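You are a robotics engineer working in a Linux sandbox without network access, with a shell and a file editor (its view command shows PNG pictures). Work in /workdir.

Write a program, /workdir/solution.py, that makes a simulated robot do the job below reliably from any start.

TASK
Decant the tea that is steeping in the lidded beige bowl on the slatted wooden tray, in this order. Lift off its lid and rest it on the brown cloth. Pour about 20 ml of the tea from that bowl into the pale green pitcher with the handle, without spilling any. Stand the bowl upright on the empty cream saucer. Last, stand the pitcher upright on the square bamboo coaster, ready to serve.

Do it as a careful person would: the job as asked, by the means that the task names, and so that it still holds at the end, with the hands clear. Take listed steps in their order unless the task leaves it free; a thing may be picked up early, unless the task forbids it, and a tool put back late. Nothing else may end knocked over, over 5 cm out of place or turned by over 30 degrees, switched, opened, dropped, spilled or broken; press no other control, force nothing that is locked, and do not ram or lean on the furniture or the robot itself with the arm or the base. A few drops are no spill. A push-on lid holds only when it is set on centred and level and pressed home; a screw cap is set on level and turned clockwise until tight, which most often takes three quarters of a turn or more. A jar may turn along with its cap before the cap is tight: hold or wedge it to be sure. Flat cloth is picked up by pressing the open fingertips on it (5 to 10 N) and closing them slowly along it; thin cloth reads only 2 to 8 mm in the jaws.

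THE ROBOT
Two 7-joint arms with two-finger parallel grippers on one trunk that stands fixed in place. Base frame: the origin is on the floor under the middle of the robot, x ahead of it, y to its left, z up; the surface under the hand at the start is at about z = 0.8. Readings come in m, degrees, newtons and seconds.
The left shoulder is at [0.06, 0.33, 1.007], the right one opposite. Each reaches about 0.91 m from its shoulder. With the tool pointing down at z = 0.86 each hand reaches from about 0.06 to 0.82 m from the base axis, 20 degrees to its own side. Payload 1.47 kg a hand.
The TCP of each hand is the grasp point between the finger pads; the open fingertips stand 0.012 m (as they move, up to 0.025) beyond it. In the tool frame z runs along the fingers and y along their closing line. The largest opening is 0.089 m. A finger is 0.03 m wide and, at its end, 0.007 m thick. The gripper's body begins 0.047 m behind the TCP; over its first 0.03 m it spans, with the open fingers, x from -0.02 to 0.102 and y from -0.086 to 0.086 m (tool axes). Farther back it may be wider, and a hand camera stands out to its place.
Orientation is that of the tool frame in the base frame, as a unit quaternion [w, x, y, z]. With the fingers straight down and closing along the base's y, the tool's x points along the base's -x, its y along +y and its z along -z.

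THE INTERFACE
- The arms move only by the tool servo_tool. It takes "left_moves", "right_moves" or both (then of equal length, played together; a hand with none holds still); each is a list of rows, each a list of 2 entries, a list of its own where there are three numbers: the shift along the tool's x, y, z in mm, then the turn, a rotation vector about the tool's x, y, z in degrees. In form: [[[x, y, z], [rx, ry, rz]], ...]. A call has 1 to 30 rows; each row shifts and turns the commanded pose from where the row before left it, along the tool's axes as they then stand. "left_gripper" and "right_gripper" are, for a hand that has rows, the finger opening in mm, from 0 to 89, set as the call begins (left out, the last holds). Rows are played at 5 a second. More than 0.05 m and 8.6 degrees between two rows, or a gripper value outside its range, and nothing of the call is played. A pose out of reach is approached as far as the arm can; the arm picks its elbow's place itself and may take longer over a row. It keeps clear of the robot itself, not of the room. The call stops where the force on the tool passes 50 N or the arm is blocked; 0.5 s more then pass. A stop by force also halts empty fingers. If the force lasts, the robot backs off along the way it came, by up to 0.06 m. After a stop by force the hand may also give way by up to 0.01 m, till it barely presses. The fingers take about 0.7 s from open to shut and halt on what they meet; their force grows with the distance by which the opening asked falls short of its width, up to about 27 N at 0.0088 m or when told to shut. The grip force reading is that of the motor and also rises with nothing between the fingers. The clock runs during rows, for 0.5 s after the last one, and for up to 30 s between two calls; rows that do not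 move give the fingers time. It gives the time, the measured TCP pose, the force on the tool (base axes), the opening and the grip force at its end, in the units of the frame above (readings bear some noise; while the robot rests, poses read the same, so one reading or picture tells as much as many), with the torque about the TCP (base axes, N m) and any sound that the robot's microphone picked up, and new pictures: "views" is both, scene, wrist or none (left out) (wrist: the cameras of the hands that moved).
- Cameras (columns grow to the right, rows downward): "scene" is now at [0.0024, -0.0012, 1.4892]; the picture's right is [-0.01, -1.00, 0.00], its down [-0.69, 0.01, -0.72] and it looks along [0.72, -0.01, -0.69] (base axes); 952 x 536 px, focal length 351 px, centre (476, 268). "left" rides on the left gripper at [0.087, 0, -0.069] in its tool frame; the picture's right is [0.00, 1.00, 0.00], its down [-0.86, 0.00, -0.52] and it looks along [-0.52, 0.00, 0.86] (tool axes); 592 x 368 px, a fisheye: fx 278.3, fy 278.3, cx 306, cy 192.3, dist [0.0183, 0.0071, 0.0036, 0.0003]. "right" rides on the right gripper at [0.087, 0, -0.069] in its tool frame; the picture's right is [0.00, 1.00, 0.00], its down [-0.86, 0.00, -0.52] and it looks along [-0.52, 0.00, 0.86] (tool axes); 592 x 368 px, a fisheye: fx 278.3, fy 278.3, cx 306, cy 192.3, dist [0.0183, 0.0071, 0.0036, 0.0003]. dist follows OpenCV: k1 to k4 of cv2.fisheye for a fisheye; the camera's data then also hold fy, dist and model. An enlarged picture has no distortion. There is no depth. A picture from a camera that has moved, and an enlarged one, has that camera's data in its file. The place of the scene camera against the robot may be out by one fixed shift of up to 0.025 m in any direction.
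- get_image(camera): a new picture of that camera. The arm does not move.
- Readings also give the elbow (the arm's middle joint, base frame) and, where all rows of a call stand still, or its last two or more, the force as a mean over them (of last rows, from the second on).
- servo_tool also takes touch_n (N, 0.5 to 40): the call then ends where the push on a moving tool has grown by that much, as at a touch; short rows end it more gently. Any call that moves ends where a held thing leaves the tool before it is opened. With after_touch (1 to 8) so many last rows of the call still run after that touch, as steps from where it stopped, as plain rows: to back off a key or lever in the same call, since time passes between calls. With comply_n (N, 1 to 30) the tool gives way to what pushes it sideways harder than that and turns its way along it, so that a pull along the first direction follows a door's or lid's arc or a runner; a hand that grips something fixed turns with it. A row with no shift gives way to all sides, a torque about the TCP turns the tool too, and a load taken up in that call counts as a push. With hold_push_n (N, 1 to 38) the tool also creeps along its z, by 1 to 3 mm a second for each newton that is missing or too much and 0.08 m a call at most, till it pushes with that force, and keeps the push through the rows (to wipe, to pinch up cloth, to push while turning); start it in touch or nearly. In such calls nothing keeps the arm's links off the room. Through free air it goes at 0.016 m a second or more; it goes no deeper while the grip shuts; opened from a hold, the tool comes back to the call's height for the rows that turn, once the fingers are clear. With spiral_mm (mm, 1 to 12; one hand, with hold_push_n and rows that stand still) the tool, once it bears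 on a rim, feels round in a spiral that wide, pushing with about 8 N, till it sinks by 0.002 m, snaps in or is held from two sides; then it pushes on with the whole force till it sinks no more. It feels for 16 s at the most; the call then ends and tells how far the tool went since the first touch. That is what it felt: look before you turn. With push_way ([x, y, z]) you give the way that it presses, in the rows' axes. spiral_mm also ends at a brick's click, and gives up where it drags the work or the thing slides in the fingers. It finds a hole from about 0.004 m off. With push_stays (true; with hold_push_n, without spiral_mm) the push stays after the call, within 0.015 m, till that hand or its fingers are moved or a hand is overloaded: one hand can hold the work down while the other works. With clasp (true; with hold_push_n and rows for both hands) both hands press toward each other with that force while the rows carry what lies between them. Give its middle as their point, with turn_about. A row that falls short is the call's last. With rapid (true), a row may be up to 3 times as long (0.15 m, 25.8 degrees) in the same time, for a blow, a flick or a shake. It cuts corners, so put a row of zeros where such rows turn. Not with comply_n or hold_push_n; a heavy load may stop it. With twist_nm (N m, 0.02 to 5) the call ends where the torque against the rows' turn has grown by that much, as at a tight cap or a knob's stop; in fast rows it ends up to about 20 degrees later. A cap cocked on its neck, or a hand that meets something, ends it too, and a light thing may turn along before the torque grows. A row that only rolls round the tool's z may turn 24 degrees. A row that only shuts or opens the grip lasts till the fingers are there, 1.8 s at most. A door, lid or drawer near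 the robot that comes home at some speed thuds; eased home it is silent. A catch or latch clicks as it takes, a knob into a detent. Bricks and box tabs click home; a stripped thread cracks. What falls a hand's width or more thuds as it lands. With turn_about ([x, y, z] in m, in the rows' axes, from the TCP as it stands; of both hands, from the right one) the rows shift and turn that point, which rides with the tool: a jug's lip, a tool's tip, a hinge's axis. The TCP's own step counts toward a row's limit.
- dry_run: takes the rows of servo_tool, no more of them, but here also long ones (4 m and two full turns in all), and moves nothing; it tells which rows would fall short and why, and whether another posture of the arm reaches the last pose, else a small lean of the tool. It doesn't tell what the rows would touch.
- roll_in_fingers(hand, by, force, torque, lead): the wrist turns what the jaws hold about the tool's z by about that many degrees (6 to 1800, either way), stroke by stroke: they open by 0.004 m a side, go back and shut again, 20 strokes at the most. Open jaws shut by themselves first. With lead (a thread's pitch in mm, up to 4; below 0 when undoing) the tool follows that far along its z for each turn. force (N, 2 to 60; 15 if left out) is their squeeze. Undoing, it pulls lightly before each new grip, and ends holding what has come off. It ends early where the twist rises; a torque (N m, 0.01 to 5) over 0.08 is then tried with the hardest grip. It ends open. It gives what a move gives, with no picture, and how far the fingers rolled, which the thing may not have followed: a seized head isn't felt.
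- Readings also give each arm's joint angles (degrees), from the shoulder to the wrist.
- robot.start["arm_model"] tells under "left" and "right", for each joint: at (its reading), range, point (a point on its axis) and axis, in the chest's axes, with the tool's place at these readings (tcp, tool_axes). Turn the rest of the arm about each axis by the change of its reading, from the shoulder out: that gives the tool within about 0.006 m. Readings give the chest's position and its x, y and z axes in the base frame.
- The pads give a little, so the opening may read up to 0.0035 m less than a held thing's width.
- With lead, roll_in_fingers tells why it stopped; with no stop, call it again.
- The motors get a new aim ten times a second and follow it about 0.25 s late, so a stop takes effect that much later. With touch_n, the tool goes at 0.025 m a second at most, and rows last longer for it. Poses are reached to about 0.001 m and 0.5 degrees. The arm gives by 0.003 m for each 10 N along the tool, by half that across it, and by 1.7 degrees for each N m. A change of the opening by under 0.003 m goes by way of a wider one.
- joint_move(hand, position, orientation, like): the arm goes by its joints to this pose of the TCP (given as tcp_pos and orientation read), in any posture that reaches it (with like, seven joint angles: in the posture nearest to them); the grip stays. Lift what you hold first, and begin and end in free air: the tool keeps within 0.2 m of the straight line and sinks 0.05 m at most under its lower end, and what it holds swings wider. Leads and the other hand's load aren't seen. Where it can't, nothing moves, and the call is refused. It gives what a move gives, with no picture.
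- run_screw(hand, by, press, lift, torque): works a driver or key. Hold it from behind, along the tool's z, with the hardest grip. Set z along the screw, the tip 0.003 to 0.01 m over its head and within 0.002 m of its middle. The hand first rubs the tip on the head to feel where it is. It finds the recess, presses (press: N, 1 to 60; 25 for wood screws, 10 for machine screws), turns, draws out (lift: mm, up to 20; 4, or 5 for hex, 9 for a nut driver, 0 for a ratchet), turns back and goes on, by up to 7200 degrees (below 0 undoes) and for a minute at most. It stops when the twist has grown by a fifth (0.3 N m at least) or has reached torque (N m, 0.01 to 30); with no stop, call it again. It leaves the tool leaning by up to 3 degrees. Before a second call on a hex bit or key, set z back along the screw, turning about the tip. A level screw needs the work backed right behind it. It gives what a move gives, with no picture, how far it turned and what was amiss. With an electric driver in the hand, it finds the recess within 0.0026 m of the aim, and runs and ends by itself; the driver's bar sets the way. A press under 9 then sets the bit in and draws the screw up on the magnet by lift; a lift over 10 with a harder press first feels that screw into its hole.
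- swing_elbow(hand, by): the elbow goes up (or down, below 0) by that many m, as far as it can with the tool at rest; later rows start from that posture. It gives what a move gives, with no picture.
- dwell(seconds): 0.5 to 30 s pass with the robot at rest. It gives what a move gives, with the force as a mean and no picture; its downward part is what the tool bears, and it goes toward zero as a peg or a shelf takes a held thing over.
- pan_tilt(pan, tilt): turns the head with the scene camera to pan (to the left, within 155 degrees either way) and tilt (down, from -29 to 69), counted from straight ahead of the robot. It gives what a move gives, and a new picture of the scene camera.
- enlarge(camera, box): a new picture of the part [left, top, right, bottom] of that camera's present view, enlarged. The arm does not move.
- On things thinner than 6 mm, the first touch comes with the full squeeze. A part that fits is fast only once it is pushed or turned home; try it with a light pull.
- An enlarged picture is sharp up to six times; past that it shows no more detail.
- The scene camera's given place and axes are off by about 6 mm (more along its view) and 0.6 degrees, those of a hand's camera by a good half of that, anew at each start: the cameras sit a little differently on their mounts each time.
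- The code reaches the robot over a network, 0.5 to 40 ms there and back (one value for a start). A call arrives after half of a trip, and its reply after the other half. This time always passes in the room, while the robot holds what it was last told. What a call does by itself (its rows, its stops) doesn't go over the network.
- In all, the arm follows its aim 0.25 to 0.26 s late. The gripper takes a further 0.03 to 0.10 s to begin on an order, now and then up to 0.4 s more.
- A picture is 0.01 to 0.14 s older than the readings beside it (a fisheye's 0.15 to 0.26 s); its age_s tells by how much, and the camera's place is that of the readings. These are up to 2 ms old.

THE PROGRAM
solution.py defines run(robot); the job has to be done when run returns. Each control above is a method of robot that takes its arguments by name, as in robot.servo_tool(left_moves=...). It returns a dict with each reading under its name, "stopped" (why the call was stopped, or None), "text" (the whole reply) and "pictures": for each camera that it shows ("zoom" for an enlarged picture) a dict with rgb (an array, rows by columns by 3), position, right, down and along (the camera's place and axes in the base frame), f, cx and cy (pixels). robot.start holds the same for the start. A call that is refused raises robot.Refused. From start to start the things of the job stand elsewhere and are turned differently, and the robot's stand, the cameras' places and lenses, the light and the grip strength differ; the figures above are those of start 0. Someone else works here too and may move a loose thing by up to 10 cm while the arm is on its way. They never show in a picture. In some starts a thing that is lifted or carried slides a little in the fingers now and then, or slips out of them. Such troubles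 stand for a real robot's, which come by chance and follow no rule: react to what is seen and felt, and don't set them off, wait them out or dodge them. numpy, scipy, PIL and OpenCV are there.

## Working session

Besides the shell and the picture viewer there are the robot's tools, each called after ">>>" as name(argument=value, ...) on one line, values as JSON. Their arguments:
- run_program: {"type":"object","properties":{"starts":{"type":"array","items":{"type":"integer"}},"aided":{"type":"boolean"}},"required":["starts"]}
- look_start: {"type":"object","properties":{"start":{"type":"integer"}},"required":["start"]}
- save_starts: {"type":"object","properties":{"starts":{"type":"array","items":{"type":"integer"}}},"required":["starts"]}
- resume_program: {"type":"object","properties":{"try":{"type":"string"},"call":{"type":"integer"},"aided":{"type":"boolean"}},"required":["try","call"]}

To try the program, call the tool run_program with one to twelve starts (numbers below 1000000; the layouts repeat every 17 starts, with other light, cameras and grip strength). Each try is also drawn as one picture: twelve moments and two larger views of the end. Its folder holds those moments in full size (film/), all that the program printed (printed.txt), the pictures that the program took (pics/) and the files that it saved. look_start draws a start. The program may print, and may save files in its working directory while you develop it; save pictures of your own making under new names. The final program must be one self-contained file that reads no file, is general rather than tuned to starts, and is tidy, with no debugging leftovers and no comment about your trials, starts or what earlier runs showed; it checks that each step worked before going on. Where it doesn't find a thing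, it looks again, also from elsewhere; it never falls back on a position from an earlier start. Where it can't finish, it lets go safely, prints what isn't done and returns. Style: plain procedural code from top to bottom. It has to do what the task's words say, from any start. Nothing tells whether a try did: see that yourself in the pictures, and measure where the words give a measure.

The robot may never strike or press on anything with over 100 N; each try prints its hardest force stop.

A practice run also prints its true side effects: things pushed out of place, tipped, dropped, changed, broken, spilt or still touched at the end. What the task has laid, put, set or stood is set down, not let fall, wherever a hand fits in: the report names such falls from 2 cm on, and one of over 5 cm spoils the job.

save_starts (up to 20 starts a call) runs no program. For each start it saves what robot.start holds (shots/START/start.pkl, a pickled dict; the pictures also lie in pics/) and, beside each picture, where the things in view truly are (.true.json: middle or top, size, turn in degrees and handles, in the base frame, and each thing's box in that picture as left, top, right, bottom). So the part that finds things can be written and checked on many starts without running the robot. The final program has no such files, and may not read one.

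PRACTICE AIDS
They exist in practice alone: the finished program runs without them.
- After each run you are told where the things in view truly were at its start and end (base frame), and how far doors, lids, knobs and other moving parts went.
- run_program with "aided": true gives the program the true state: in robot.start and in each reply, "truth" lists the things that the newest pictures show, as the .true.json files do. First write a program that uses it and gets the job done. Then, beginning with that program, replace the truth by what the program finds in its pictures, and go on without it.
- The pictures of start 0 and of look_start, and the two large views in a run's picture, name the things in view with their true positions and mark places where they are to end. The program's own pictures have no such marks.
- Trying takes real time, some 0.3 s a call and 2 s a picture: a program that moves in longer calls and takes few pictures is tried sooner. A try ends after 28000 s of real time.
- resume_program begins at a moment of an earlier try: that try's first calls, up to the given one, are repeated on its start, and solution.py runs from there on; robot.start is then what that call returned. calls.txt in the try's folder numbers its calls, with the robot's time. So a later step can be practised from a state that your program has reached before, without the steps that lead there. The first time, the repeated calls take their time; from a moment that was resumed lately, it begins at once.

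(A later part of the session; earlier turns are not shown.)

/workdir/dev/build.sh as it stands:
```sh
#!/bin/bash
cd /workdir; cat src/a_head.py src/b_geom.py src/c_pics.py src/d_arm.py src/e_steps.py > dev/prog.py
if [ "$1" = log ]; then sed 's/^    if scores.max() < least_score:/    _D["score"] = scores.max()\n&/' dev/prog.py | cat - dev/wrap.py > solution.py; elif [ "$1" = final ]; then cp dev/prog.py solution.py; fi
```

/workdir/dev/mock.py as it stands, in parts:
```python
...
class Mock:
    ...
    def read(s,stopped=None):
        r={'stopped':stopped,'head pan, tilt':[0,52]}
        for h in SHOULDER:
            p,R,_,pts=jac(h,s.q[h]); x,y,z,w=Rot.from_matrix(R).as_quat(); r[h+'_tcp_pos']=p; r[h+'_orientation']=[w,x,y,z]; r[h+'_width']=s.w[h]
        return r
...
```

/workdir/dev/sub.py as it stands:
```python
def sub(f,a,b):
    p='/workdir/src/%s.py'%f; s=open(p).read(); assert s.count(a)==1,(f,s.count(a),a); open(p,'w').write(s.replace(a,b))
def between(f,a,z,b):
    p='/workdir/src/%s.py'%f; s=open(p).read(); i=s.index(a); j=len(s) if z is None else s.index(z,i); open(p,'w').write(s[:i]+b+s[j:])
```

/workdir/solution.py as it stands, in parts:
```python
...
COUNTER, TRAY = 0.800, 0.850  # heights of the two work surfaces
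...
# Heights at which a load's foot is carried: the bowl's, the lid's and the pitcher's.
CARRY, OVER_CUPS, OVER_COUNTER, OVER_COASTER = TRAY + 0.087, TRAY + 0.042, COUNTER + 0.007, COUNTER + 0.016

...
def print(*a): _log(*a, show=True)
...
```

>>> run_program(starts=[0,2,3,5,8,9,13], aided=true)

```text
start 0: the program ran to its end; ended at 113 s after 59 calls; force stops 0; side effects: none; picture: runs/075_start0/film.png
truly, at the start (base frame, m): gaiwan lid middle [0.674, -0.177, 0.909], turned -90.0 degrees; tea cloth middle [0.563, 0.282, 0.803]; gaiwan bowl middle [0.674, -0.177, 0.878], turned -90.0 degrees; tea pitcher middle [0.37, -0.004, 0.837], turned 112.0 degrees; gaiwan saucer middle [0.756, -0.153, 0.857], turned -90.0 degrees; bamboo coaster middle [0.407, -0.232, 0.804], turned 33.0 degrees; tea cup middle [0.61, -0.005, 0.866], turned -90.0 degrees; third tassel lock tip middle [0.536, -0.176, 0.842], turned to 0.1 degrees (shut -80.0, open 80.0); second tassel lock tip middle [0.537, -0.169, 0.843], turned to 0.1 degrees (shut -80.0, open 80.0); fourth tassel lock tip middle [0.538, -0.184, 0.842], turned to 0.0 degrees (shut -80.0, open 80.0); fifth tassel lock tip middle [0.538, -0.191, 0.84], turned to 0.0 degrees (shut -80.0, open 80.0); first tassel lock tip middle [0.535, -0.161, 0.841], turned to 1.1 degrees (shut -80.0, open 80.0); fourth tassel lock middle [0.568, -0.187, 0.858], turned to -0.1 degrees (shut -80.0, open 80.0); third tassel lock middle [0.568, -0.182, 0.858], turned to -0.1 degrees (shut -80.0, open 80.0); fifth tassel lock middle [0.568, -0.191, 0.857], turned to -0.1 degrees (shut -80.0, open 80.0); second tassel lock middle [0.569, -0.178, 0.858], turned to -0.1 degrees (shut -80.0, open 80.0)
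truly, at the end (base frame, m): gaiwan lid middle [0.674, -0.177, 0.909], turned -90.0 degrees; tea cloth middle [0.563, 0.282, 0.803]; gaiwan bowl middle [0.674, -0.177, 0.878], turned -90.0 degrees; tea pitcher middle [0.408, -0.219, 0.841], turned 89.0 degrees; gaiwan saucer middle [0.756, -0.153, 0.857], turned -90.0 degrees; bamboo coaster middle [0.407, -0.232, 0.804], turned 33.0 degrees; fifth tassel lock middle [0.568, -0.191, 0.857], turned to -0.1 degrees (shut -80.0, open 80.0); fourth tassel lock middle [0.568, -0.187, 0.858], turned to -0.1 degrees (shut -80.0, open 80.0); third tassel lock middle [0.568, -0.182, 0.858], turned to -0.1 degrees (shut -80.0, open 80.0); tea scale tare button middle [0.502, 0.515, 0.819], slid to -0.0 (shut 0.0, open 0.002); second tassel lock middle [0.569, -0.178, 0.858], turned to -0.1 degrees (shut -80.0, open 80.0); tassel middle [0.595, -0.189, 0.858], turned to 0.0 degrees (shut -70.0, open 70.0); first tassel lock middle [0.569, -0.173, 0.857], turned to -0.1 degrees (shut -80.0, open 80.0); fifth tassel lock tip middle [0.538, -0.191, 0.84], turned to 0.0 degrees (shut -80.0, open 80.0); fourth tassel lock tip middle [0.538, -0.184, 0.842], turned to 0.0 degrees (shut -80.0, open 80.0); tea spoon middle [0.56, 0.43, 0.807], turned -4.0 degrees
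truly, parts that move: third tassel lock tip turns from -80 (shut) to 80 (open) degrees: 0.1 at the start, 0.1 to 0.1 on the way, 0.1 at the end; second tassel lock tip turns from -80 (shut) to 80 (open) degrees: 0.1 at the start, 0.1 to 0.1 on the way, 0.1 at the end; fourth tassel lock tip turns from -80 (shut) to 80 (open) degrees: 0 at the start, 0 to 0 on the way, 0 at the end; fifth tassel lock tip turns from -80 (shut) to 80 (open) degrees: 0 at the start, 0 to 0 on the way, 0 at the end; first tassel lock tip turns from -80 (shut) to 80 (open) degrees: 1.1 at the start, 1.1 to 1.1 on the way, 1.1 at the end; fourth tassel lock turns from -80 (shut) to 80 (open) degrees: -0.1 at the start, -0.1 to -0.1 on the way, -0.1 at the end; third tassel lock turns from -80 (shut) to 80 (open) degrees: -0.1 at the start, -0.1 to -0.1 on the way, -0.1 at the end; fifth tassel lock turns from -80 (shut) to 80 (open) degrees: -0.1 at the start, -0.1 to -0.1 on the way, -0.1 at the end
62 INJECT 2 (2, 0.35, 89)
63 SLID pitcher [17.0, 0.0, -2.0] [20.0, -3.0, 9.0] 8
63 stand_pitcher: the pitcher is not in the fingers
113 done

start 2: the program ran to its end; ended at 82 s after 45 calls; force stops 0; side effects: none; picture: runs/075_start2/film.png
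truly, at the start (base frame, m): gaiwan lid middle [0.674, -0.177, 0.909], turned -90.0 degrees; tea cloth middle [0.563, 0.282, 0.803]; gaiwan bowl middle [0.674, -0.177, 0.878], turned -90.0 degrees; tea pitcher middle [0.258, 0.004, 0.837], turned 138.0 degrees; gaiwan saucer middle [0.756, -0.153, 0.857], turned -90.0 degrees; bamboo coaster middle [0.442, -0.126, 0.804], turned 131.0 degrees; third tassel lock tip middle [0.536, -0.176, 0.842], turned to 0.1 degrees (shut -80.0, open 80.0); second tassel lock tip middle [0.537, -0.169, 0.843], turned to 0.1 degrees (shut -80.0, open 80.0); first tassel lock tip middle [0.535, -0.161, 0.841], turned to 1.1 degrees (shut -80.0, open 80.0); fourth tassel lock tip middle [0.538, -0.184, 0.842], turned to 0.0 degrees (shut -80.0, open 80.0); fifth tassel lock tip middle [0.538, -0.191, 0.84], turned to 0.0 degrees (shut -80.0, open 80.0); third tassel lock middle [0.568, -0.182, 0.858], turned to -0.1 degrees (shut -80.0, open 80.0); fourth tassel lock middle [0.568, -0.187, 0.858], turned to -0.1 degrees (shut -80.0, open 80.0); second tassel lock middle [0.569, -0.178, 0.858], turned to -0.1 degrees (shut -80.0, open 80.0); fifth tassel lock middle [0.568, -0.191, 0.857], turned to -0.1 degrees (shut -80.0, open 80.0); first tassel lock middle [0.569, -0.173, 0.857], turned to -0.1 degrees (shut -80.0, open 80.0)
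truly, at the end (base frame, m): gaiwan lid middle [0.674, -0.177, 0.909], turned -90.0 degrees; tea cloth middle [0.563, 0.282, 0.803]; gaiwan bowl middle [0.674, -0.177, 0.878], turned -90.0 degrees; tea pitcher middle [0.431, -0.116, 0.841], turned 125.0 degrees; gaiwan saucer middle [0.756, -0.153, 0.857], turned -90.0 degrees; bamboo coaster middle [0.442, -0.126, 0.804], turned 131.0 degrees; fifth tassel lock middle [0.568, -0.191, 0.857], turned to -0.1 degrees (shut -80.0, open 80.0); fourth tassel lock middle [0.568, -0.187, 0.858], turned to -0.1 degrees (shut -80.0, open 80.0); third tassel lock middle [0.568, -0.182, 0.858], turned to -0.1 degrees (shut -80.0, open 80.0); tea scale tare button middle [0.502, 0.515, 0.819], slid to -0.0 (shut 0.0, open 0.002); second tassel lock middle [0.569, -0.178, 0.858], turned to -0.1 degrees (shut -80.0, open 80.0); tassel middle [0.595, -0.189, 0.858], turned to 0.0 degrees (shut -70.0, open 70.0); first tassel lock middle [0.569, -0.173, 0.857], turned to -0.1 degrees (shut -80.0, open 80.0); fifth tassel lock tip middle [0.538, -0.191, 0.84], turned to 0.0 degrees (shut -80.0, open 80.0); fourth tassel lock tip middle [0.538, -0.184, 0.842], turned to 0.0 degrees (shut -80.0, open 80.0); tea spoon middle [0.56, 0.43, 0.807], turned -4.0 degrees
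truly, parts that move: third tassel lock tip turns from -80 (shut) to 80 (open) degrees: 0.1 at the start, 0.1 to 0.1 on the way, 0.1 at the end; second tassel lock tip turns from -80 (shut) to 80 (open) degrees: 0.1 at the start, 0.1 to 0.1 on the way, 0.1 at the end; first tassel lock tip turns from -80 (shut) to 80 (open) degrees: 1.1 at the start, 1.1 to 1.1 on the way, 1.1 at the end; fourth tassel lock tip turns from -80 (shut) to 80 (open) degrees: 0 at the start, 0 to 0 on the way, 0 at the end; fifth tassel lock tip turns from -80 (shut) to 80 (open) degrees: 0 at the start, 0 to 0 on the way, 0 at the end; third tassel lock turns from -80 (shut) to 80 (open) degrees: -0.1 at the start, -0.1 to -0.1 on the way, -0.1 at the end; fourth tassel lock turns from -80 (shut) to 80 (open) degrees: -0.1 at the start, -0.1 to -0.1 on the way, -0.1 at the end; second tassel lock turns from -80 (shut) to 80 (open) degrees: -0.1 at the start, -0.1 to -0.1 on the way, -0.1 at the end
57 INJECT 1 (1, 0.7, 83)
58 SLID pitcher [16.0, -4.0, 1.0] [17.0, -1.0, 10.0] 5
59 hit True width 78.7
82 done

start 3: the program ran to its end; ended at 112 s after 60 calls; force stops 0; side effects: none; picture: runs/075_start3/film.png
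truly, at the start (base frame, m): gaiwan lid middle [0.674, -0.177, 0.909], turned -90.0 degrees; tea cloth middle [0.563, 0.282, 0.803]; gaiwan bowl middle [0.674, -0.177, 0.878], turned -90.0 degrees; tea pitcher middle [0.404, 0.03, 0.837], turned -91.0 degrees; gaiwan saucer middle [0.756, -0.153, 0.857], turned -90.0 degrees; bamboo coaster middle [0.469, -0.311, 0.804], turned -2.0 degrees; tea cup middle [0.61, -0.005, 0.866], turned -90.0 degrees; third tassel lock tip middle [0.536, -0.176, 0.842], turned to 0.1 degrees (shut -80.0, open 80.0); second tassel lock tip middle [0.537, -0.169, 0.843], turned to 0.1 degrees (shut -80.0, open 80.0); fourth tassel lock tip middle [0.538, -0.184, 0.842], turned to 0.0 degrees (shut -80.0, open 80.0); fifth tassel lock tip middle [0.538, -0.191, 0.84], turned to 0.0 degrees (shut -80.0, open 80.0); first tassel lock tip middle [0.535, -0.161, 0.841], turned to 1.1 degrees (shut -80.0, open 80.0); third tassel lock middle [0.568, -0.182, 0.858], turned to -0.1 degrees (shut -80.0, open 80.0); fifth tassel lock middle [0.568, -0.191, 0.857], turned to -0.1 degrees (shut -80.0, open 80.0); second tassel lock middle [0.569, -0.178, 0.858], turned to -0.1 degrees (shut -80.0, open 80.0); first tassel lock middle [0.569, -0.173, 0.857], turned to -0.1 degrees (shut -80.0, open 80.0)
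truly, at the end (base frame, m): gaiwan lid middle [0.674, -0.177, 0.909], turned -90.0 degrees; tea cloth middle [0.563, 0.282, 0.803]; gaiwan bowl middle [0.674, -0.177, 0.878], turned -90.0 degrees; tea pitcher middle [0.474, -0.322, 0.841], turned -66.0 degrees; gaiwan saucer middle [0.756, -0.153, 0.857], turned -90.0 degrees; bamboo coaster middle [0.469, -0.311, 0.804], turned -2.0 degrees; fifth tassel lock middle [0.568, -0.191, 0.857], turned to -0.1 degrees (shut -80.0, open 80.0); fourth tassel lock middle [0.568, -0.187, 0.858], turned to -0.1 degrees (shut -80.0, open 80.0); third tassel lock middle [0.568, -0.182, 0.858], turned to -0.1 degrees (shut -80.0, open 80.0); tea scale tare button middle [0.502, 0.515, 0.819], slid to -0.0 (shut 0.0, open 0.002); second tassel lock middle [0.569, -0.178, 0.858], turned to -0.1 degrees (shut -80.0, open 80.0); tassel middle [0.595, -0.189, 0.858], turned to 0.0 degrees (shut -70.0, open 70.0); first tassel lock middle [0.569, -0.173, 0.857], turned to -0.1 degrees (shut -80.0, open 80.0); fifth tassel lock tip middle [0.538, -0.191, 0.84], turned to 0.0 degrees (shut -80.0, open 80.0); fourth tassel lock tip middle [0.538, -0.184, 0.842], turned to 0.0 degrees (shut -80.0, open 80.0); tea spoon middle [0.56, 0.43, 0.807], turned -4.0 degrees
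truly, parts that move: third tassel lock tip turns from -80 (shut) to 80 (open) degrees: 0.1 at the start, 0.1 to 0.1 on the way, 0.1 at the end; second tassel lock tip turns from -80 (shut) to 80 (open) degrees: 0.1 at the start, 0.1 to 0.1 on the way, 0.1 at the end; fourth tassel lock tip turns from -80 (shut) to 80 (open) degrees: 0 at the start, 0 to 0 on the way, 0 at the end; fifth tassel lock tip turns from -80 (shut) to 80 (open) degrees: 0 at the start, 0 to 0 on the way, 0 at the end; first tassel lock tip turns from -80 (shut) to 80 (open) degrees: 1.1 at the start, 1.1 to 1.1 on the way, 1.1 at the end; third tassel lock turns from -80 (shut) to 80 (open) degrees: -0.1 at the start, -0.1 to -0.1 on the way, -0.1 at the end; fifth tassel lock turns from -80 (shut) to 80 (open) degrees: -0.1 at the start, -0.1 to -0.1 on the way, -0.1 at the end; second tassel lock turns from -80 (shut) to 80 (open) degrees: -0.1 at the start, -0.1 to -0.1 on the way, -0.1 at the end
64 INJECT 1 (1, 0.8, 89)
65 SLID pitcher [-15.0, 0.0, -2.0] [-10.0, 1.0, 7.0] 5
65 stand_pitcher: the pitcher is not in the fingers
112 done

start 5: the program ran to its end; ended at 107 s after 60 calls; force stops 0; side effects: none; picture: runs/075_start5/film.png
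truly, at the start (base frame, m): gaiwan lid middle [0.674, -0.177, 0.909], turned -90.0 degrees; tea cloth middle [0.563, 0.282, 0.803]; gaiwan bowl middle [0.674, -0.177, 0.878], turned -90.0 degrees; tea pitcher middle [0.458, -0.267, 0.837], turned 177.0 degrees; gaiwan saucer middle [0.756, -0.153, 0.857], turned -90.0 degrees; bamboo coaster middle [0.273, -0.329, 0.804], turned -156.0 degrees; tea cup middle [0.61, -0.005, 0.866], turned -90.0 degrees; fifth tassel lock tip middle [0.538, -0.191, 0.84], turned to 0.0 degrees (shut -80.0, open 80.0); fourth tassel lock tip middle [0.538, -0.184, 0.842], turned to 0.0 degrees (shut -80.0, open 80.0); third tassel lock tip middle [0.536, -0.176, 0.842], turned to 0.1 degrees (shut -80.0, open 80.0); fifth tassel lock middle [0.568, -0.191, 0.857], turned to -0.1 degrees (shut -80.0, open 80.0); second tassel lock tip middle [0.537, -0.169, 0.843], turned to 0.1 degrees (shut -80.0, open 80.0); fourth tassel lock middle [0.568, -0.187, 0.858], turned to -0.1 degrees (shut -80.0, open 80.0); third tassel lock middle [0.568, -0.182, 0.858], turned to -0.1 degrees (shut -80.0, open 80.0); first tassel lock tip middle [0.535, -0.161, 0.841], turned to 1.1 degrees (shut -80.0, open 80.0); second tassel lock middle [0.569, -0.178, 0.858], turned to -0.1 degrees (shut -80.0, open 80.0)
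truly, at the end (base frame, m): gaiwan lid middle [0.674, -0.177, 0.909], turned -90.0 degrees; tea cloth middle [0.563, 0.282, 0.803]; gaiwan bowl middle [0.674, -0.177, 0.878], turned -90.0 degrees; tea pitcher middle [0.27, -0.314, 0.841], turned 107.0 degrees; gaiwan saucer middle [0.756, -0.153, 0.857], turned -90.0 degrees; bamboo coaster middle [0.273, -0.329, 0.804], turned -156.0 degrees; fifth tassel lock middle [0.568, -0.191, 0.857], turned to -0.1 degrees (shut -80.0, open 80.0); fourth tassel lock middle [0.568, -0.187, 0.858], turned to -0.1 degrees (shut -80.0, open 80.0); third tassel lock middle [0.568, -0.182, 0.858], turned to -0.1 degrees (shut -80.0, open 80.0); tea scale tare button middle [0.502, 0.515, 0.819], slid to -0.0 (shut 0.0, open 0.002); second tassel lock middle [0.569, -0.178, 0.858], turned to -0.1 degrees (shut -80.0, open 80.0); tassel middle [0.595, -0.189, 0.858], turned to 0.0 degrees (shut -70.0, open 70.0); first tassel lock middle [0.569, -0.173, 0.857], turned to -0.1 degrees (shut -80.0, open 80.0); fifth tassel lock tip middle [0.538, -0.191, 0.84], turned to 0.0 degrees (shut -80.0, open 80.0); fourth tassel lock tip middle [0.538, -0.184, 0.842], turned to 0.0 degrees (shut -80.0, open 80.0); tea spoon middle [0.56, 0.43, 0.807], turned -4.0 degrees
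truly, parts that move: fifth tassel lock tip turns from -80 (shut) to 80 (open) degrees: 0 at the start, 0 to 0 on the way, 0 at the end; fourth tassel lock tip turns from -80 (shut) to 80 (open) degrees: 0 at the start, 0 to 0 on the way, 0 at the end; third tassel lock tip turns from -80 (shut) to 80 (open) degrees: 0.1 at the start, 0.1 to 0.1 on the way, 0.1 at the end; fifth tassel lock turns from -80 (shut) to 80 (open) degrees: -0.1 at the start, -0.1 to -0.1 on the way, -0.1 at the end; second tassel lock tip turns from -80 (shut) to 80 (open) degrees: 0.1 at the start, 0.1 to 0.1 on the way, 0.1 at the end; fourth tassel lock turns from -80 (shut) to 80 (open) degrees: -0.1 at the start, -0.1 to -0.1 on the way, -0.1 at the end; third tassel lock turns from -80 (shut) to 80 (open) degrees: -0.1 at the start, -0.1 to -0.1 on the way, -0.1 at the end; first tassel lock tip turns from -80 (shut) to 80 (open) degrees: 1.1 at the start, 1.1 to 1.1 on the way, 1.1 at the end
58 INJECT 2 (2, 0.35, 89)
58 SLID pitcher [-12.0, 0.0, -2.0] [-11.0, 0.0, 6.0] 0
58 stand_pitcher: the pitcher is not in the fingers
107 done

start 8: the program ran to its end; ended at 82 s after 46 calls; force stops 0; side effects: none; picture: runs/075_start8/film.png
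truly, at the start (base frame, m): gaiwan lid middle [0.724, -0.227, 0.909], turned -90.0 degrees; tea cloth middle [0.613, 0.232, 0.803]; gaiwan bowl middle [0.724, -0.227, 0.878], turned -90.0 degrees; tea pitcher middle [0.34, -0.031, 0.837], turned 138.0 degrees; gaiwan saucer middle [0.806, -0.203, 0.857], turned -90.0 degrees; bamboo coaster middle [0.438, -0.292, 0.804], turned 92.0 degrees; third tassel lock tip middle [0.586, -0.226, 0.842], turned to 0.1 degrees (shut -80.0, open 80.0); fifth tassel lock tip middle [0.588, -0.241, 0.84], turned to 0.0 degrees (shut -80.0, open 80.0); fourth tassel lock tip middle [0.588, -0.234, 0.842], turned to 0.0 degrees (shut -80.0, open 80.0); second tassel lock tip middle [0.587, -0.219, 0.843], turned to 0.1 degrees (shut -80.0, open 80.0); first tassel lock tip middle [0.585, -0.211, 0.841], turned to 1.1 degrees (shut -80.0, open 80.0); fourth tassel lock middle [0.618, -0.237, 0.858], turned to -0.1 degrees (shut -80.0, open 80.0); fifth tassel lock middle [0.618, -0.241, 0.857], turned to -0.1 degrees (shut -80.0, open 80.0); third tassel lock middle [0.618, -0.232, 0.858], turned to -0.1 degrees (shut -80.0, open 80.0); first tassel lock middle [0.619, -0.223, 0.857], turned to -0.1 degrees (shut -80.0, open 80.0); tassel middle [0.645, -0.239, 0.858], turned to 0.0 degrees (shut -70.0, open 70.0)
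truly, at the end (base frame, m): gaiwan lid middle [0.724, -0.227, 0.909], turned -90.0 degrees; tea cloth middle [0.613, 0.232, 0.803]; gaiwan bowl middle [0.724, -0.227, 0.878], turned -90.0 degrees; tea pitcher middle [0.443, -0.28, 0.841], turned 73.0 degrees; gaiwan saucer middle [0.806, -0.203, 0.857], turned -90.0 degrees; bamboo coaster middle [0.438, -0.294, 0.804], turned 92.0 degrees; fifth tassel lock middle [0.618, -0.241, 0.857], turned to -0.1 degrees (shut -80.0, open 80.0); fourth tassel lock middle [0.618, -0.237, 0.858], turned to -0.1 degrees (shut -80.0, open 80.0); tea scale tare button middle [0.552, 0.465, 0.819], slid to -0.0 (shut 0.0, open 0.002); third tassel lock middle [0.618, -0.232, 0.858], turned to -0.1 degrees (shut -80.0, open 80.0); second tassel lock middle [0.619, -0.228, 0.858], turned to -0.1 degrees (shut -80.0, open 80.0); fifth tassel lock tip middle [0.588, -0.241, 0.84], turned to 0.0 degrees (shut -80.0, open 80.0); fourth tassel lock tip middle [0.588, -0.234, 0.842], turned to 0.0 degrees (shut -80.0, open 80.0); first tassel lock middle [0.619, -0.223, 0.857], turned to -0.1 degrees (shut -80.0, open 80.0); third tassel lock tip middle [0.586, -0.226, 0.842], turned to 0.1 degrees (shut -80.0, open 80.0); tassel middle [0.645, -0.239, 0.858], turned to 0.0 degrees (shut -70.0, open 70.0)
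truly, parts that move: third tassel lock tip turns from -80 (shut) to 80 (open) degrees: 0.1 at the start, 0.1 to 0.1 on the way, 0.1 at the end; fifth tassel lock tip turns from -80 (shut) to 80 (open) degrees: 0 at the start, 0 to 0 on the way, 0 at the end; fourth tassel lock tip turns from -80 (shut) to 80 (open) degrees: 0 at the start, 0 to 0 on the way, 0 at the end; second tassel lock tip turns from -80 (shut) to 80 (open) degrees: 0.1 at the start, 0.1 to 0.1 on the way, 0.1 at the end; first tassel lock tip turns from -80 (shut) to 80 (open) degrees: 1.1 at the start, 1.1 to 1.1 on the way, 1.1 at the end; fourth tassel lock turns from -80 (shut) to 80 (open) degrees: -0.1 at the start, -0.1 to -0.1 on the way, -0.1 at the end; fifth tassel lock turns from -80 (shut) to 80 (open) degrees: -0.1 at the start, -0.1 to -0.1 on the way, -0.1 at the end; third tassel lock turns from -80 (shut) to 80 (open) degrees: -0.1 at the start, -0.1 to -0.1 on the way, -0.1 at the end
58 INJECT 1 (1, 0.7, 83)
59 SLID pitcher [-14.0, -5.0, -1.0] [-13.0, -5.0, 14.0] 0
60 hit True width 79.3
82 done

start 9: the program ran to its end; ended at 114 s after 60 calls; force stops 0; side effects: none; picture: runs/075_start9/film.png
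truly, at the start (base frame, m): gaiwan lid middle [0.724, -0.227, 0.909], turned -90.0 degrees; tea cloth middle [0.613, 0.232, 0.803]; gaiwan bowl middle [0.724, -0.227, 0.878], turned -90.0 degrees; tea pitcher middle [0.423, -0.274, 0.837], turned 88.0 degrees; gaiwan saucer middle [0.806, -0.203, 0.857], turned -90.0 degrees; bamboo coaster middle [0.421, -0.574, 0.804], turned -131.0 degrees; third tassel lock tip middle [0.586, -0.226, 0.842], turned to 0.1 degrees (shut -80.0, open 80.0); second tassel lock tip middle [0.587, -0.219, 0.843], turned to 0.1 degrees (shut -80.0, open 80.0); fourth tassel lock tip middle [0.588, -0.234, 0.842], turned to 0.0 degrees (shut -80.0, open 80.0); fifth tassel lock tip middle [0.588, -0.241, 0.84], turned to 0.0 degrees (shut -80.0, open 80.0); first tassel lock tip middle [0.585, -0.211, 0.841], turned to 1.1 degrees (shut -80.0, open 80.0)
truly, at the end (base frame, m): gaiwan lid middle [0.724, -0.227, 0.909], turned -90.0 degrees; tea cloth middle [0.613, 0.232, 0.803]; gaiwan bowl middle [0.724, -0.227, 0.878], turned -90.0 degrees; tea pitcher middle [0.429, -0.562, 0.841], turned 50.0 degrees; gaiwan saucer middle [0.806, -0.203, 0.857], turned -90.0 degrees; bamboo coaster middle [0.421, -0.574, 0.804], turned -131.0 degrees; fifth tassel lock middle [0.618, -0.241, 0.857], turned to -0.1 degrees (shut -80.0, open 80.0); fourth tassel lock middle [0.618, -0.237, 0.858], turned to -0.1 degrees (shut -80.0, open 80.0); tea scale tare button middle [0.552, 0.465, 0.819], slid to -0.0 (shut 0.0, open 0.002); third tassel lock middle [0.618, -0.232, 0.858], turned to -0.1 degrees (shut -80.0, open 80.0); second tassel lock middle [0.619, -0.228, 0.858], turned to -0.1 degrees (shut -80.0, open 80.0); fifth tassel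 lock tip middle [0.588, -0.241, 0.84], turned to 0.0 degrees (shut -80.0, open 80.0); fourth tassel lock tip middle [0.588, -0.234, 0.842], turned to 0.0 degrees (shut -80.0, open 80.0); first tassel lock middle [0.619, -0.223, 0.857], turned to -0.1 degrees (shut -80.0, open 80.0); third tassel lock tip middle [0.586, -0.226, 0.842], turned to 0.1 degrees (shut -80.0, open 80.0); tassel middle [0.645, -0.239, 0.858], turned to 0.0 degrees (shut -70.0, open 70.0)
truly, parts that move: third tassel lock tip turns from -80 (shut) to 80 (open) degrees: 0.1 at the start, 0.1 to 0.1 on the way, 0.1 at the end; second tassel lock tip turns from -80 (shut) to 80 (open) degrees: 0.1 at the start, 0.1 to 0.1 on the way, 0.1 at the end; fourth tassel lock tip turns from -80 (shut) to 80 (open) degrees: 0 at the start, 0 to 0 on the way, 0 at the end; fifth tassel lock tip turns from -80 (shut) to 80 (open) degrees: 0 at the start, 0 to 0 on the way, 0 at the end; first tassel lock tip turns from -80 (shut) to 80 (open) degrees: 1.1 at the start, 1.1 to 1.1 on the way, 1.1 at the end; tea scale tare button slides from 0 (shut) to 2 (open) mm: -0 at the start, -0 to -0 on the way, -0 at the end; fifth tassel lock turns from -80 (shut) to 80 (open) degrees: -0.1 at the start, -0.1 to -0.1 on the way, -0.1 at the end; third tassel lock turns from -80 (shut) to 80 (open) degrees: -0.1 at the start, -0.1 to -0.1 on the way, -0.1 at the end
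64 INJECT 2 (2, 0.35, 89)
64 SLID pitcher [12.0, -4.0, 0.0] [16.0, -3.0, 9.0] 7
64 stand_pitcher: the pitcher is not in the fingers
114 done

start 13: the program ran to its end; ended at 104 s after 59 calls; force stops 0; side effects: none; picture: runs/075_start13/film.png
truly, at the start (base frame, m): gaiwan lid middle [0.674, -0.127, 0.909], turned -90.0 degrees; tea cloth middle [0.563, 0.332, 0.803]; gaiwan bowl middle [0.674, -0.127, 0.878], turned -90.0 degrees; tea pitcher middle [0.332, -0.075, 0.837], turned 67.0 degrees; gaiwan saucer middle [0.756, -0.103, 0.857], turned -90.0 degrees; bamboo coaster middle [0.295, -0.279, 0.804], turned 92.0 degrees; tea cup middle [0.61, 0.045, 0.866], turned -90.0 degrees; fifth tassel lock tip middle [0.538, -0.141, 0.84], turned to 0.0 degrees (shut -80.0, open 80.0); third tassel lock tip middle [0.536, -0.126, 0.842], turned to 0.1 degrees (shut -80.0, open 80.0); fourth tassel lock tip middle [0.539, -0.134, 0.842], turned to 0.0 degrees (shut -80.0, open 80.0); second tassel lock tip middle [0.537, -0.119, 0.843], turned to 0.1 degrees (shut -80.0, open 80.0); fifth tassel lock middle [0.568, -0.141, 0.857], turned to -0.1 degrees (shut -80.0, open 80.0); fourth tassel lock middle [0.568, -0.137, 0.858], turned to -0.1 degrees (shut -80.0, open 80.0); first tassel lock tip middle [0.535, -0.111, 0.841], turned to 1.1 degrees (shut -80.0, open 80.0); third tassel lock middle [0.568, -0.132, 0.858], turned to -0.1 degrees (shut -80.0, open 80.0); first tassel lock middle [0.569, -0.123, 0.857], turned to -0.1 degrees (shut -80.0, open 80.0)
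truly, at the end (base frame, m): gaiwan lid middle [0.674, -0.127, 0.909], turned -90.0 degrees; tea cloth middle [0.563, 0.332, 0.803]; gaiwan bowl middle [0.674, -0.127, 0.878], turned -90.0 degrees; tea pitcher middle [0.293, -0.263, 0.841], turned 97.0 degrees; gaiwan saucer middle [0.756, -0.103, 0.857], turned -90.0 degrees; bamboo coaster middle [0.295, -0.279, 0.804], turned 92.0 degrees; tea spoon middle [0.56, 0.48, 0.807], turned -4.0 degrees; tea scale tare button middle [0.502, 0.565, 0.819], slid to -0.0 (shut 0.0, open 0.002); yellow paper sheet middle [0.585, -0.47, 0.8]; fifth tassel lock middle [0.568, -0.141, 0.857], turned to -0.1 degrees (shut -80.0, open 80.0); fourth tassel lock middle [0.568, -0.137, 0.858], turned to -0.1 degrees (shut -80.0, open 80.0); burgundy satin cord middle [0.592, -0.478, 0.802]; third tassel lock middle [0.568, -0.132, 0.858], turned to -0.1 degrees (shut -80.0, open 80.0)
truly, parts that move: fifth tassel lock tip turns from -80 (shut) to 80 (open) degrees: 0 at the start, 0 to 0 on the way, 0 at the end; third tassel lock tip turns from -80 (shut) to 80 (open) degrees: 0.1 at the start, 0.1 to 0.1 on the way, 0.1 at the end; fourth tassel lock tip turns from -80 (shut) to 80 (open) degrees: 0 at the start, 0 to 0 on the way, 0 at the end; second tassel lock tip turns from -80 (shut) to 80 (open) degrees: 0.1 at the start, 0.1 to 0.1 on the way, 0.1 at the end; fifth tassel lock turns from -80 (shut) to 80 (open) degrees: -0.1 at the start, -0.1 to -0.1 on the way, -0.1 at the end; fourth tassel lock turns from -80 (shut) to 80 (open) degrees: -0.1 at the start, -0.1 to -0.1 on the way, -0.1 at the end; first tassel lock tip turns from -80 (shut) to 80 (open) degrees: 1.1 at the start, 1.1 to 1.1 on the way, 1.1 at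 the end; third tassel lock turns from -80 (shut) to 80 (open) degrees: -0.1 at the start, -0.1 to -0.1 on the way, -0.1 at the end
46 INJECT 0 (0, 0.4, 89)
47 SLID pitcher [16.0, -1.0, -2.0] [15.0, -1.0, 5.0] 0
47 stand_pitcher: the pitcher is not in the fingers
104 done
```

```bash
cd /workdir; grep -h "find coaster" runs/075*/log.txt | awk '$1>20' | cut -c1-90 | grep -v None; grep -h "find coaster None" runs/075*/log.txt | awk '{printf "%s ",$6}'; echo; grep -h "stand_pitcher/go_over/travel" runs/075_start5/log.txt | cut -c1-130
python - <<'EOF'
exec(open('/workdir/dev/sub.py').read())
sub('a_head','COUNTER + 0.007, COUNTER + 0.016','COUNTER + 0.010, COUNTER + 0.018')
EOF
dev/build.sh final; python - <<'EOF'
import ast,re
s=open('/workdir/solution.py').read(); t=ast.parse(s)
names=[n.name for n in t.body if isinstance(n,ast.FunctionDef)]+[x.id for n in t.body if isinstance(n,ast.Assign) for tg in n.targets for x in ast.walk(tg) if isinstance(x,ast.Name)]
loads=[n.id for n in ast.walk(t) if isinstance(n,ast.Name) and isinstance(n.ctx,ast.Load)]
print('unused globals',[n for n in names if n not in loads])
for f in t.body:
    if isinstance(f,ast.FunctionDef):
        st={n.id for n in ast.walk(f) if isinstance(n,ast.Name) and isinstance(n.ctx,ast.Store)}|{a.arg for a in f.args.args}
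        ld={n.id for n in ast.walk(f) if isinstance(n,ast.Name) and isinstance(n.ctx,ast.Load)}
        if st-ld-{'_'}: print(f.name,st-ld)
print(max(map(len,s.split('\n'))),len(s.split('\n')),re.findall(r'truth|open\(|pickle|_D\b',s))
EOF
cp solution.py dev/final_076.py; cp -r src dev/src_076
```

```text
60.0    find coaster [406.9, -233.9, 807.0] score 0.92 err [-0.1, -1.9]
95.1    find coaster [406.9, -231.9, 807.0] score 0.90 err [-0.1, 0.1]
86.7    find coaster [295.1, -278.6, 807.0] score 0.90 err [0.1, 0.4]
64.3    find coaster [441.3, -127.3, 807.0] score 0.89 err [-0.7, -1.3]
94.4    find coaster [469.3, -311.0, 807.0] score 0.92 err [0.3, 0.0]
55.1    find coaster [273.4, -329.2, 807.0] score 0.87 err [0.4, -0.2]
89.8    find coaster [273.4, -329.2, 807.0] score 0.92 err [0.4, -0.2]
63.9    find coaster [438.6, -293.4, 807.0] score 0.93 err [0.6, 0.6]
61.2    find coaster [421.4, -573.6, 807.0] score 0.86 err [0.4, 0.4]
95.9    find coaster [421.4, -573.6, 807.0] score 0.79 err [0.4, 0.4]
0.28 0.34 0.39 0.36 0.28 0.35 0.28 
27.6 stand_pitcher/go_over/travel r [442.6, -272.9, 1018.2] [-15.0, -44.0, 23.0, 155.0, 29.0, 37.0, -21.0] [-0.8, -0.1, -0.2] 0.08
69.9 stand_pitcher/go_over/travel r [277.9, -331.2, 1018.0] [36.0, -72.0, -45.0, 150.0, -12.0, 86.0, -74.0] [0.3, 1.2, 0.9] 0.0888
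unused globals ['run']
117 1082 []
```

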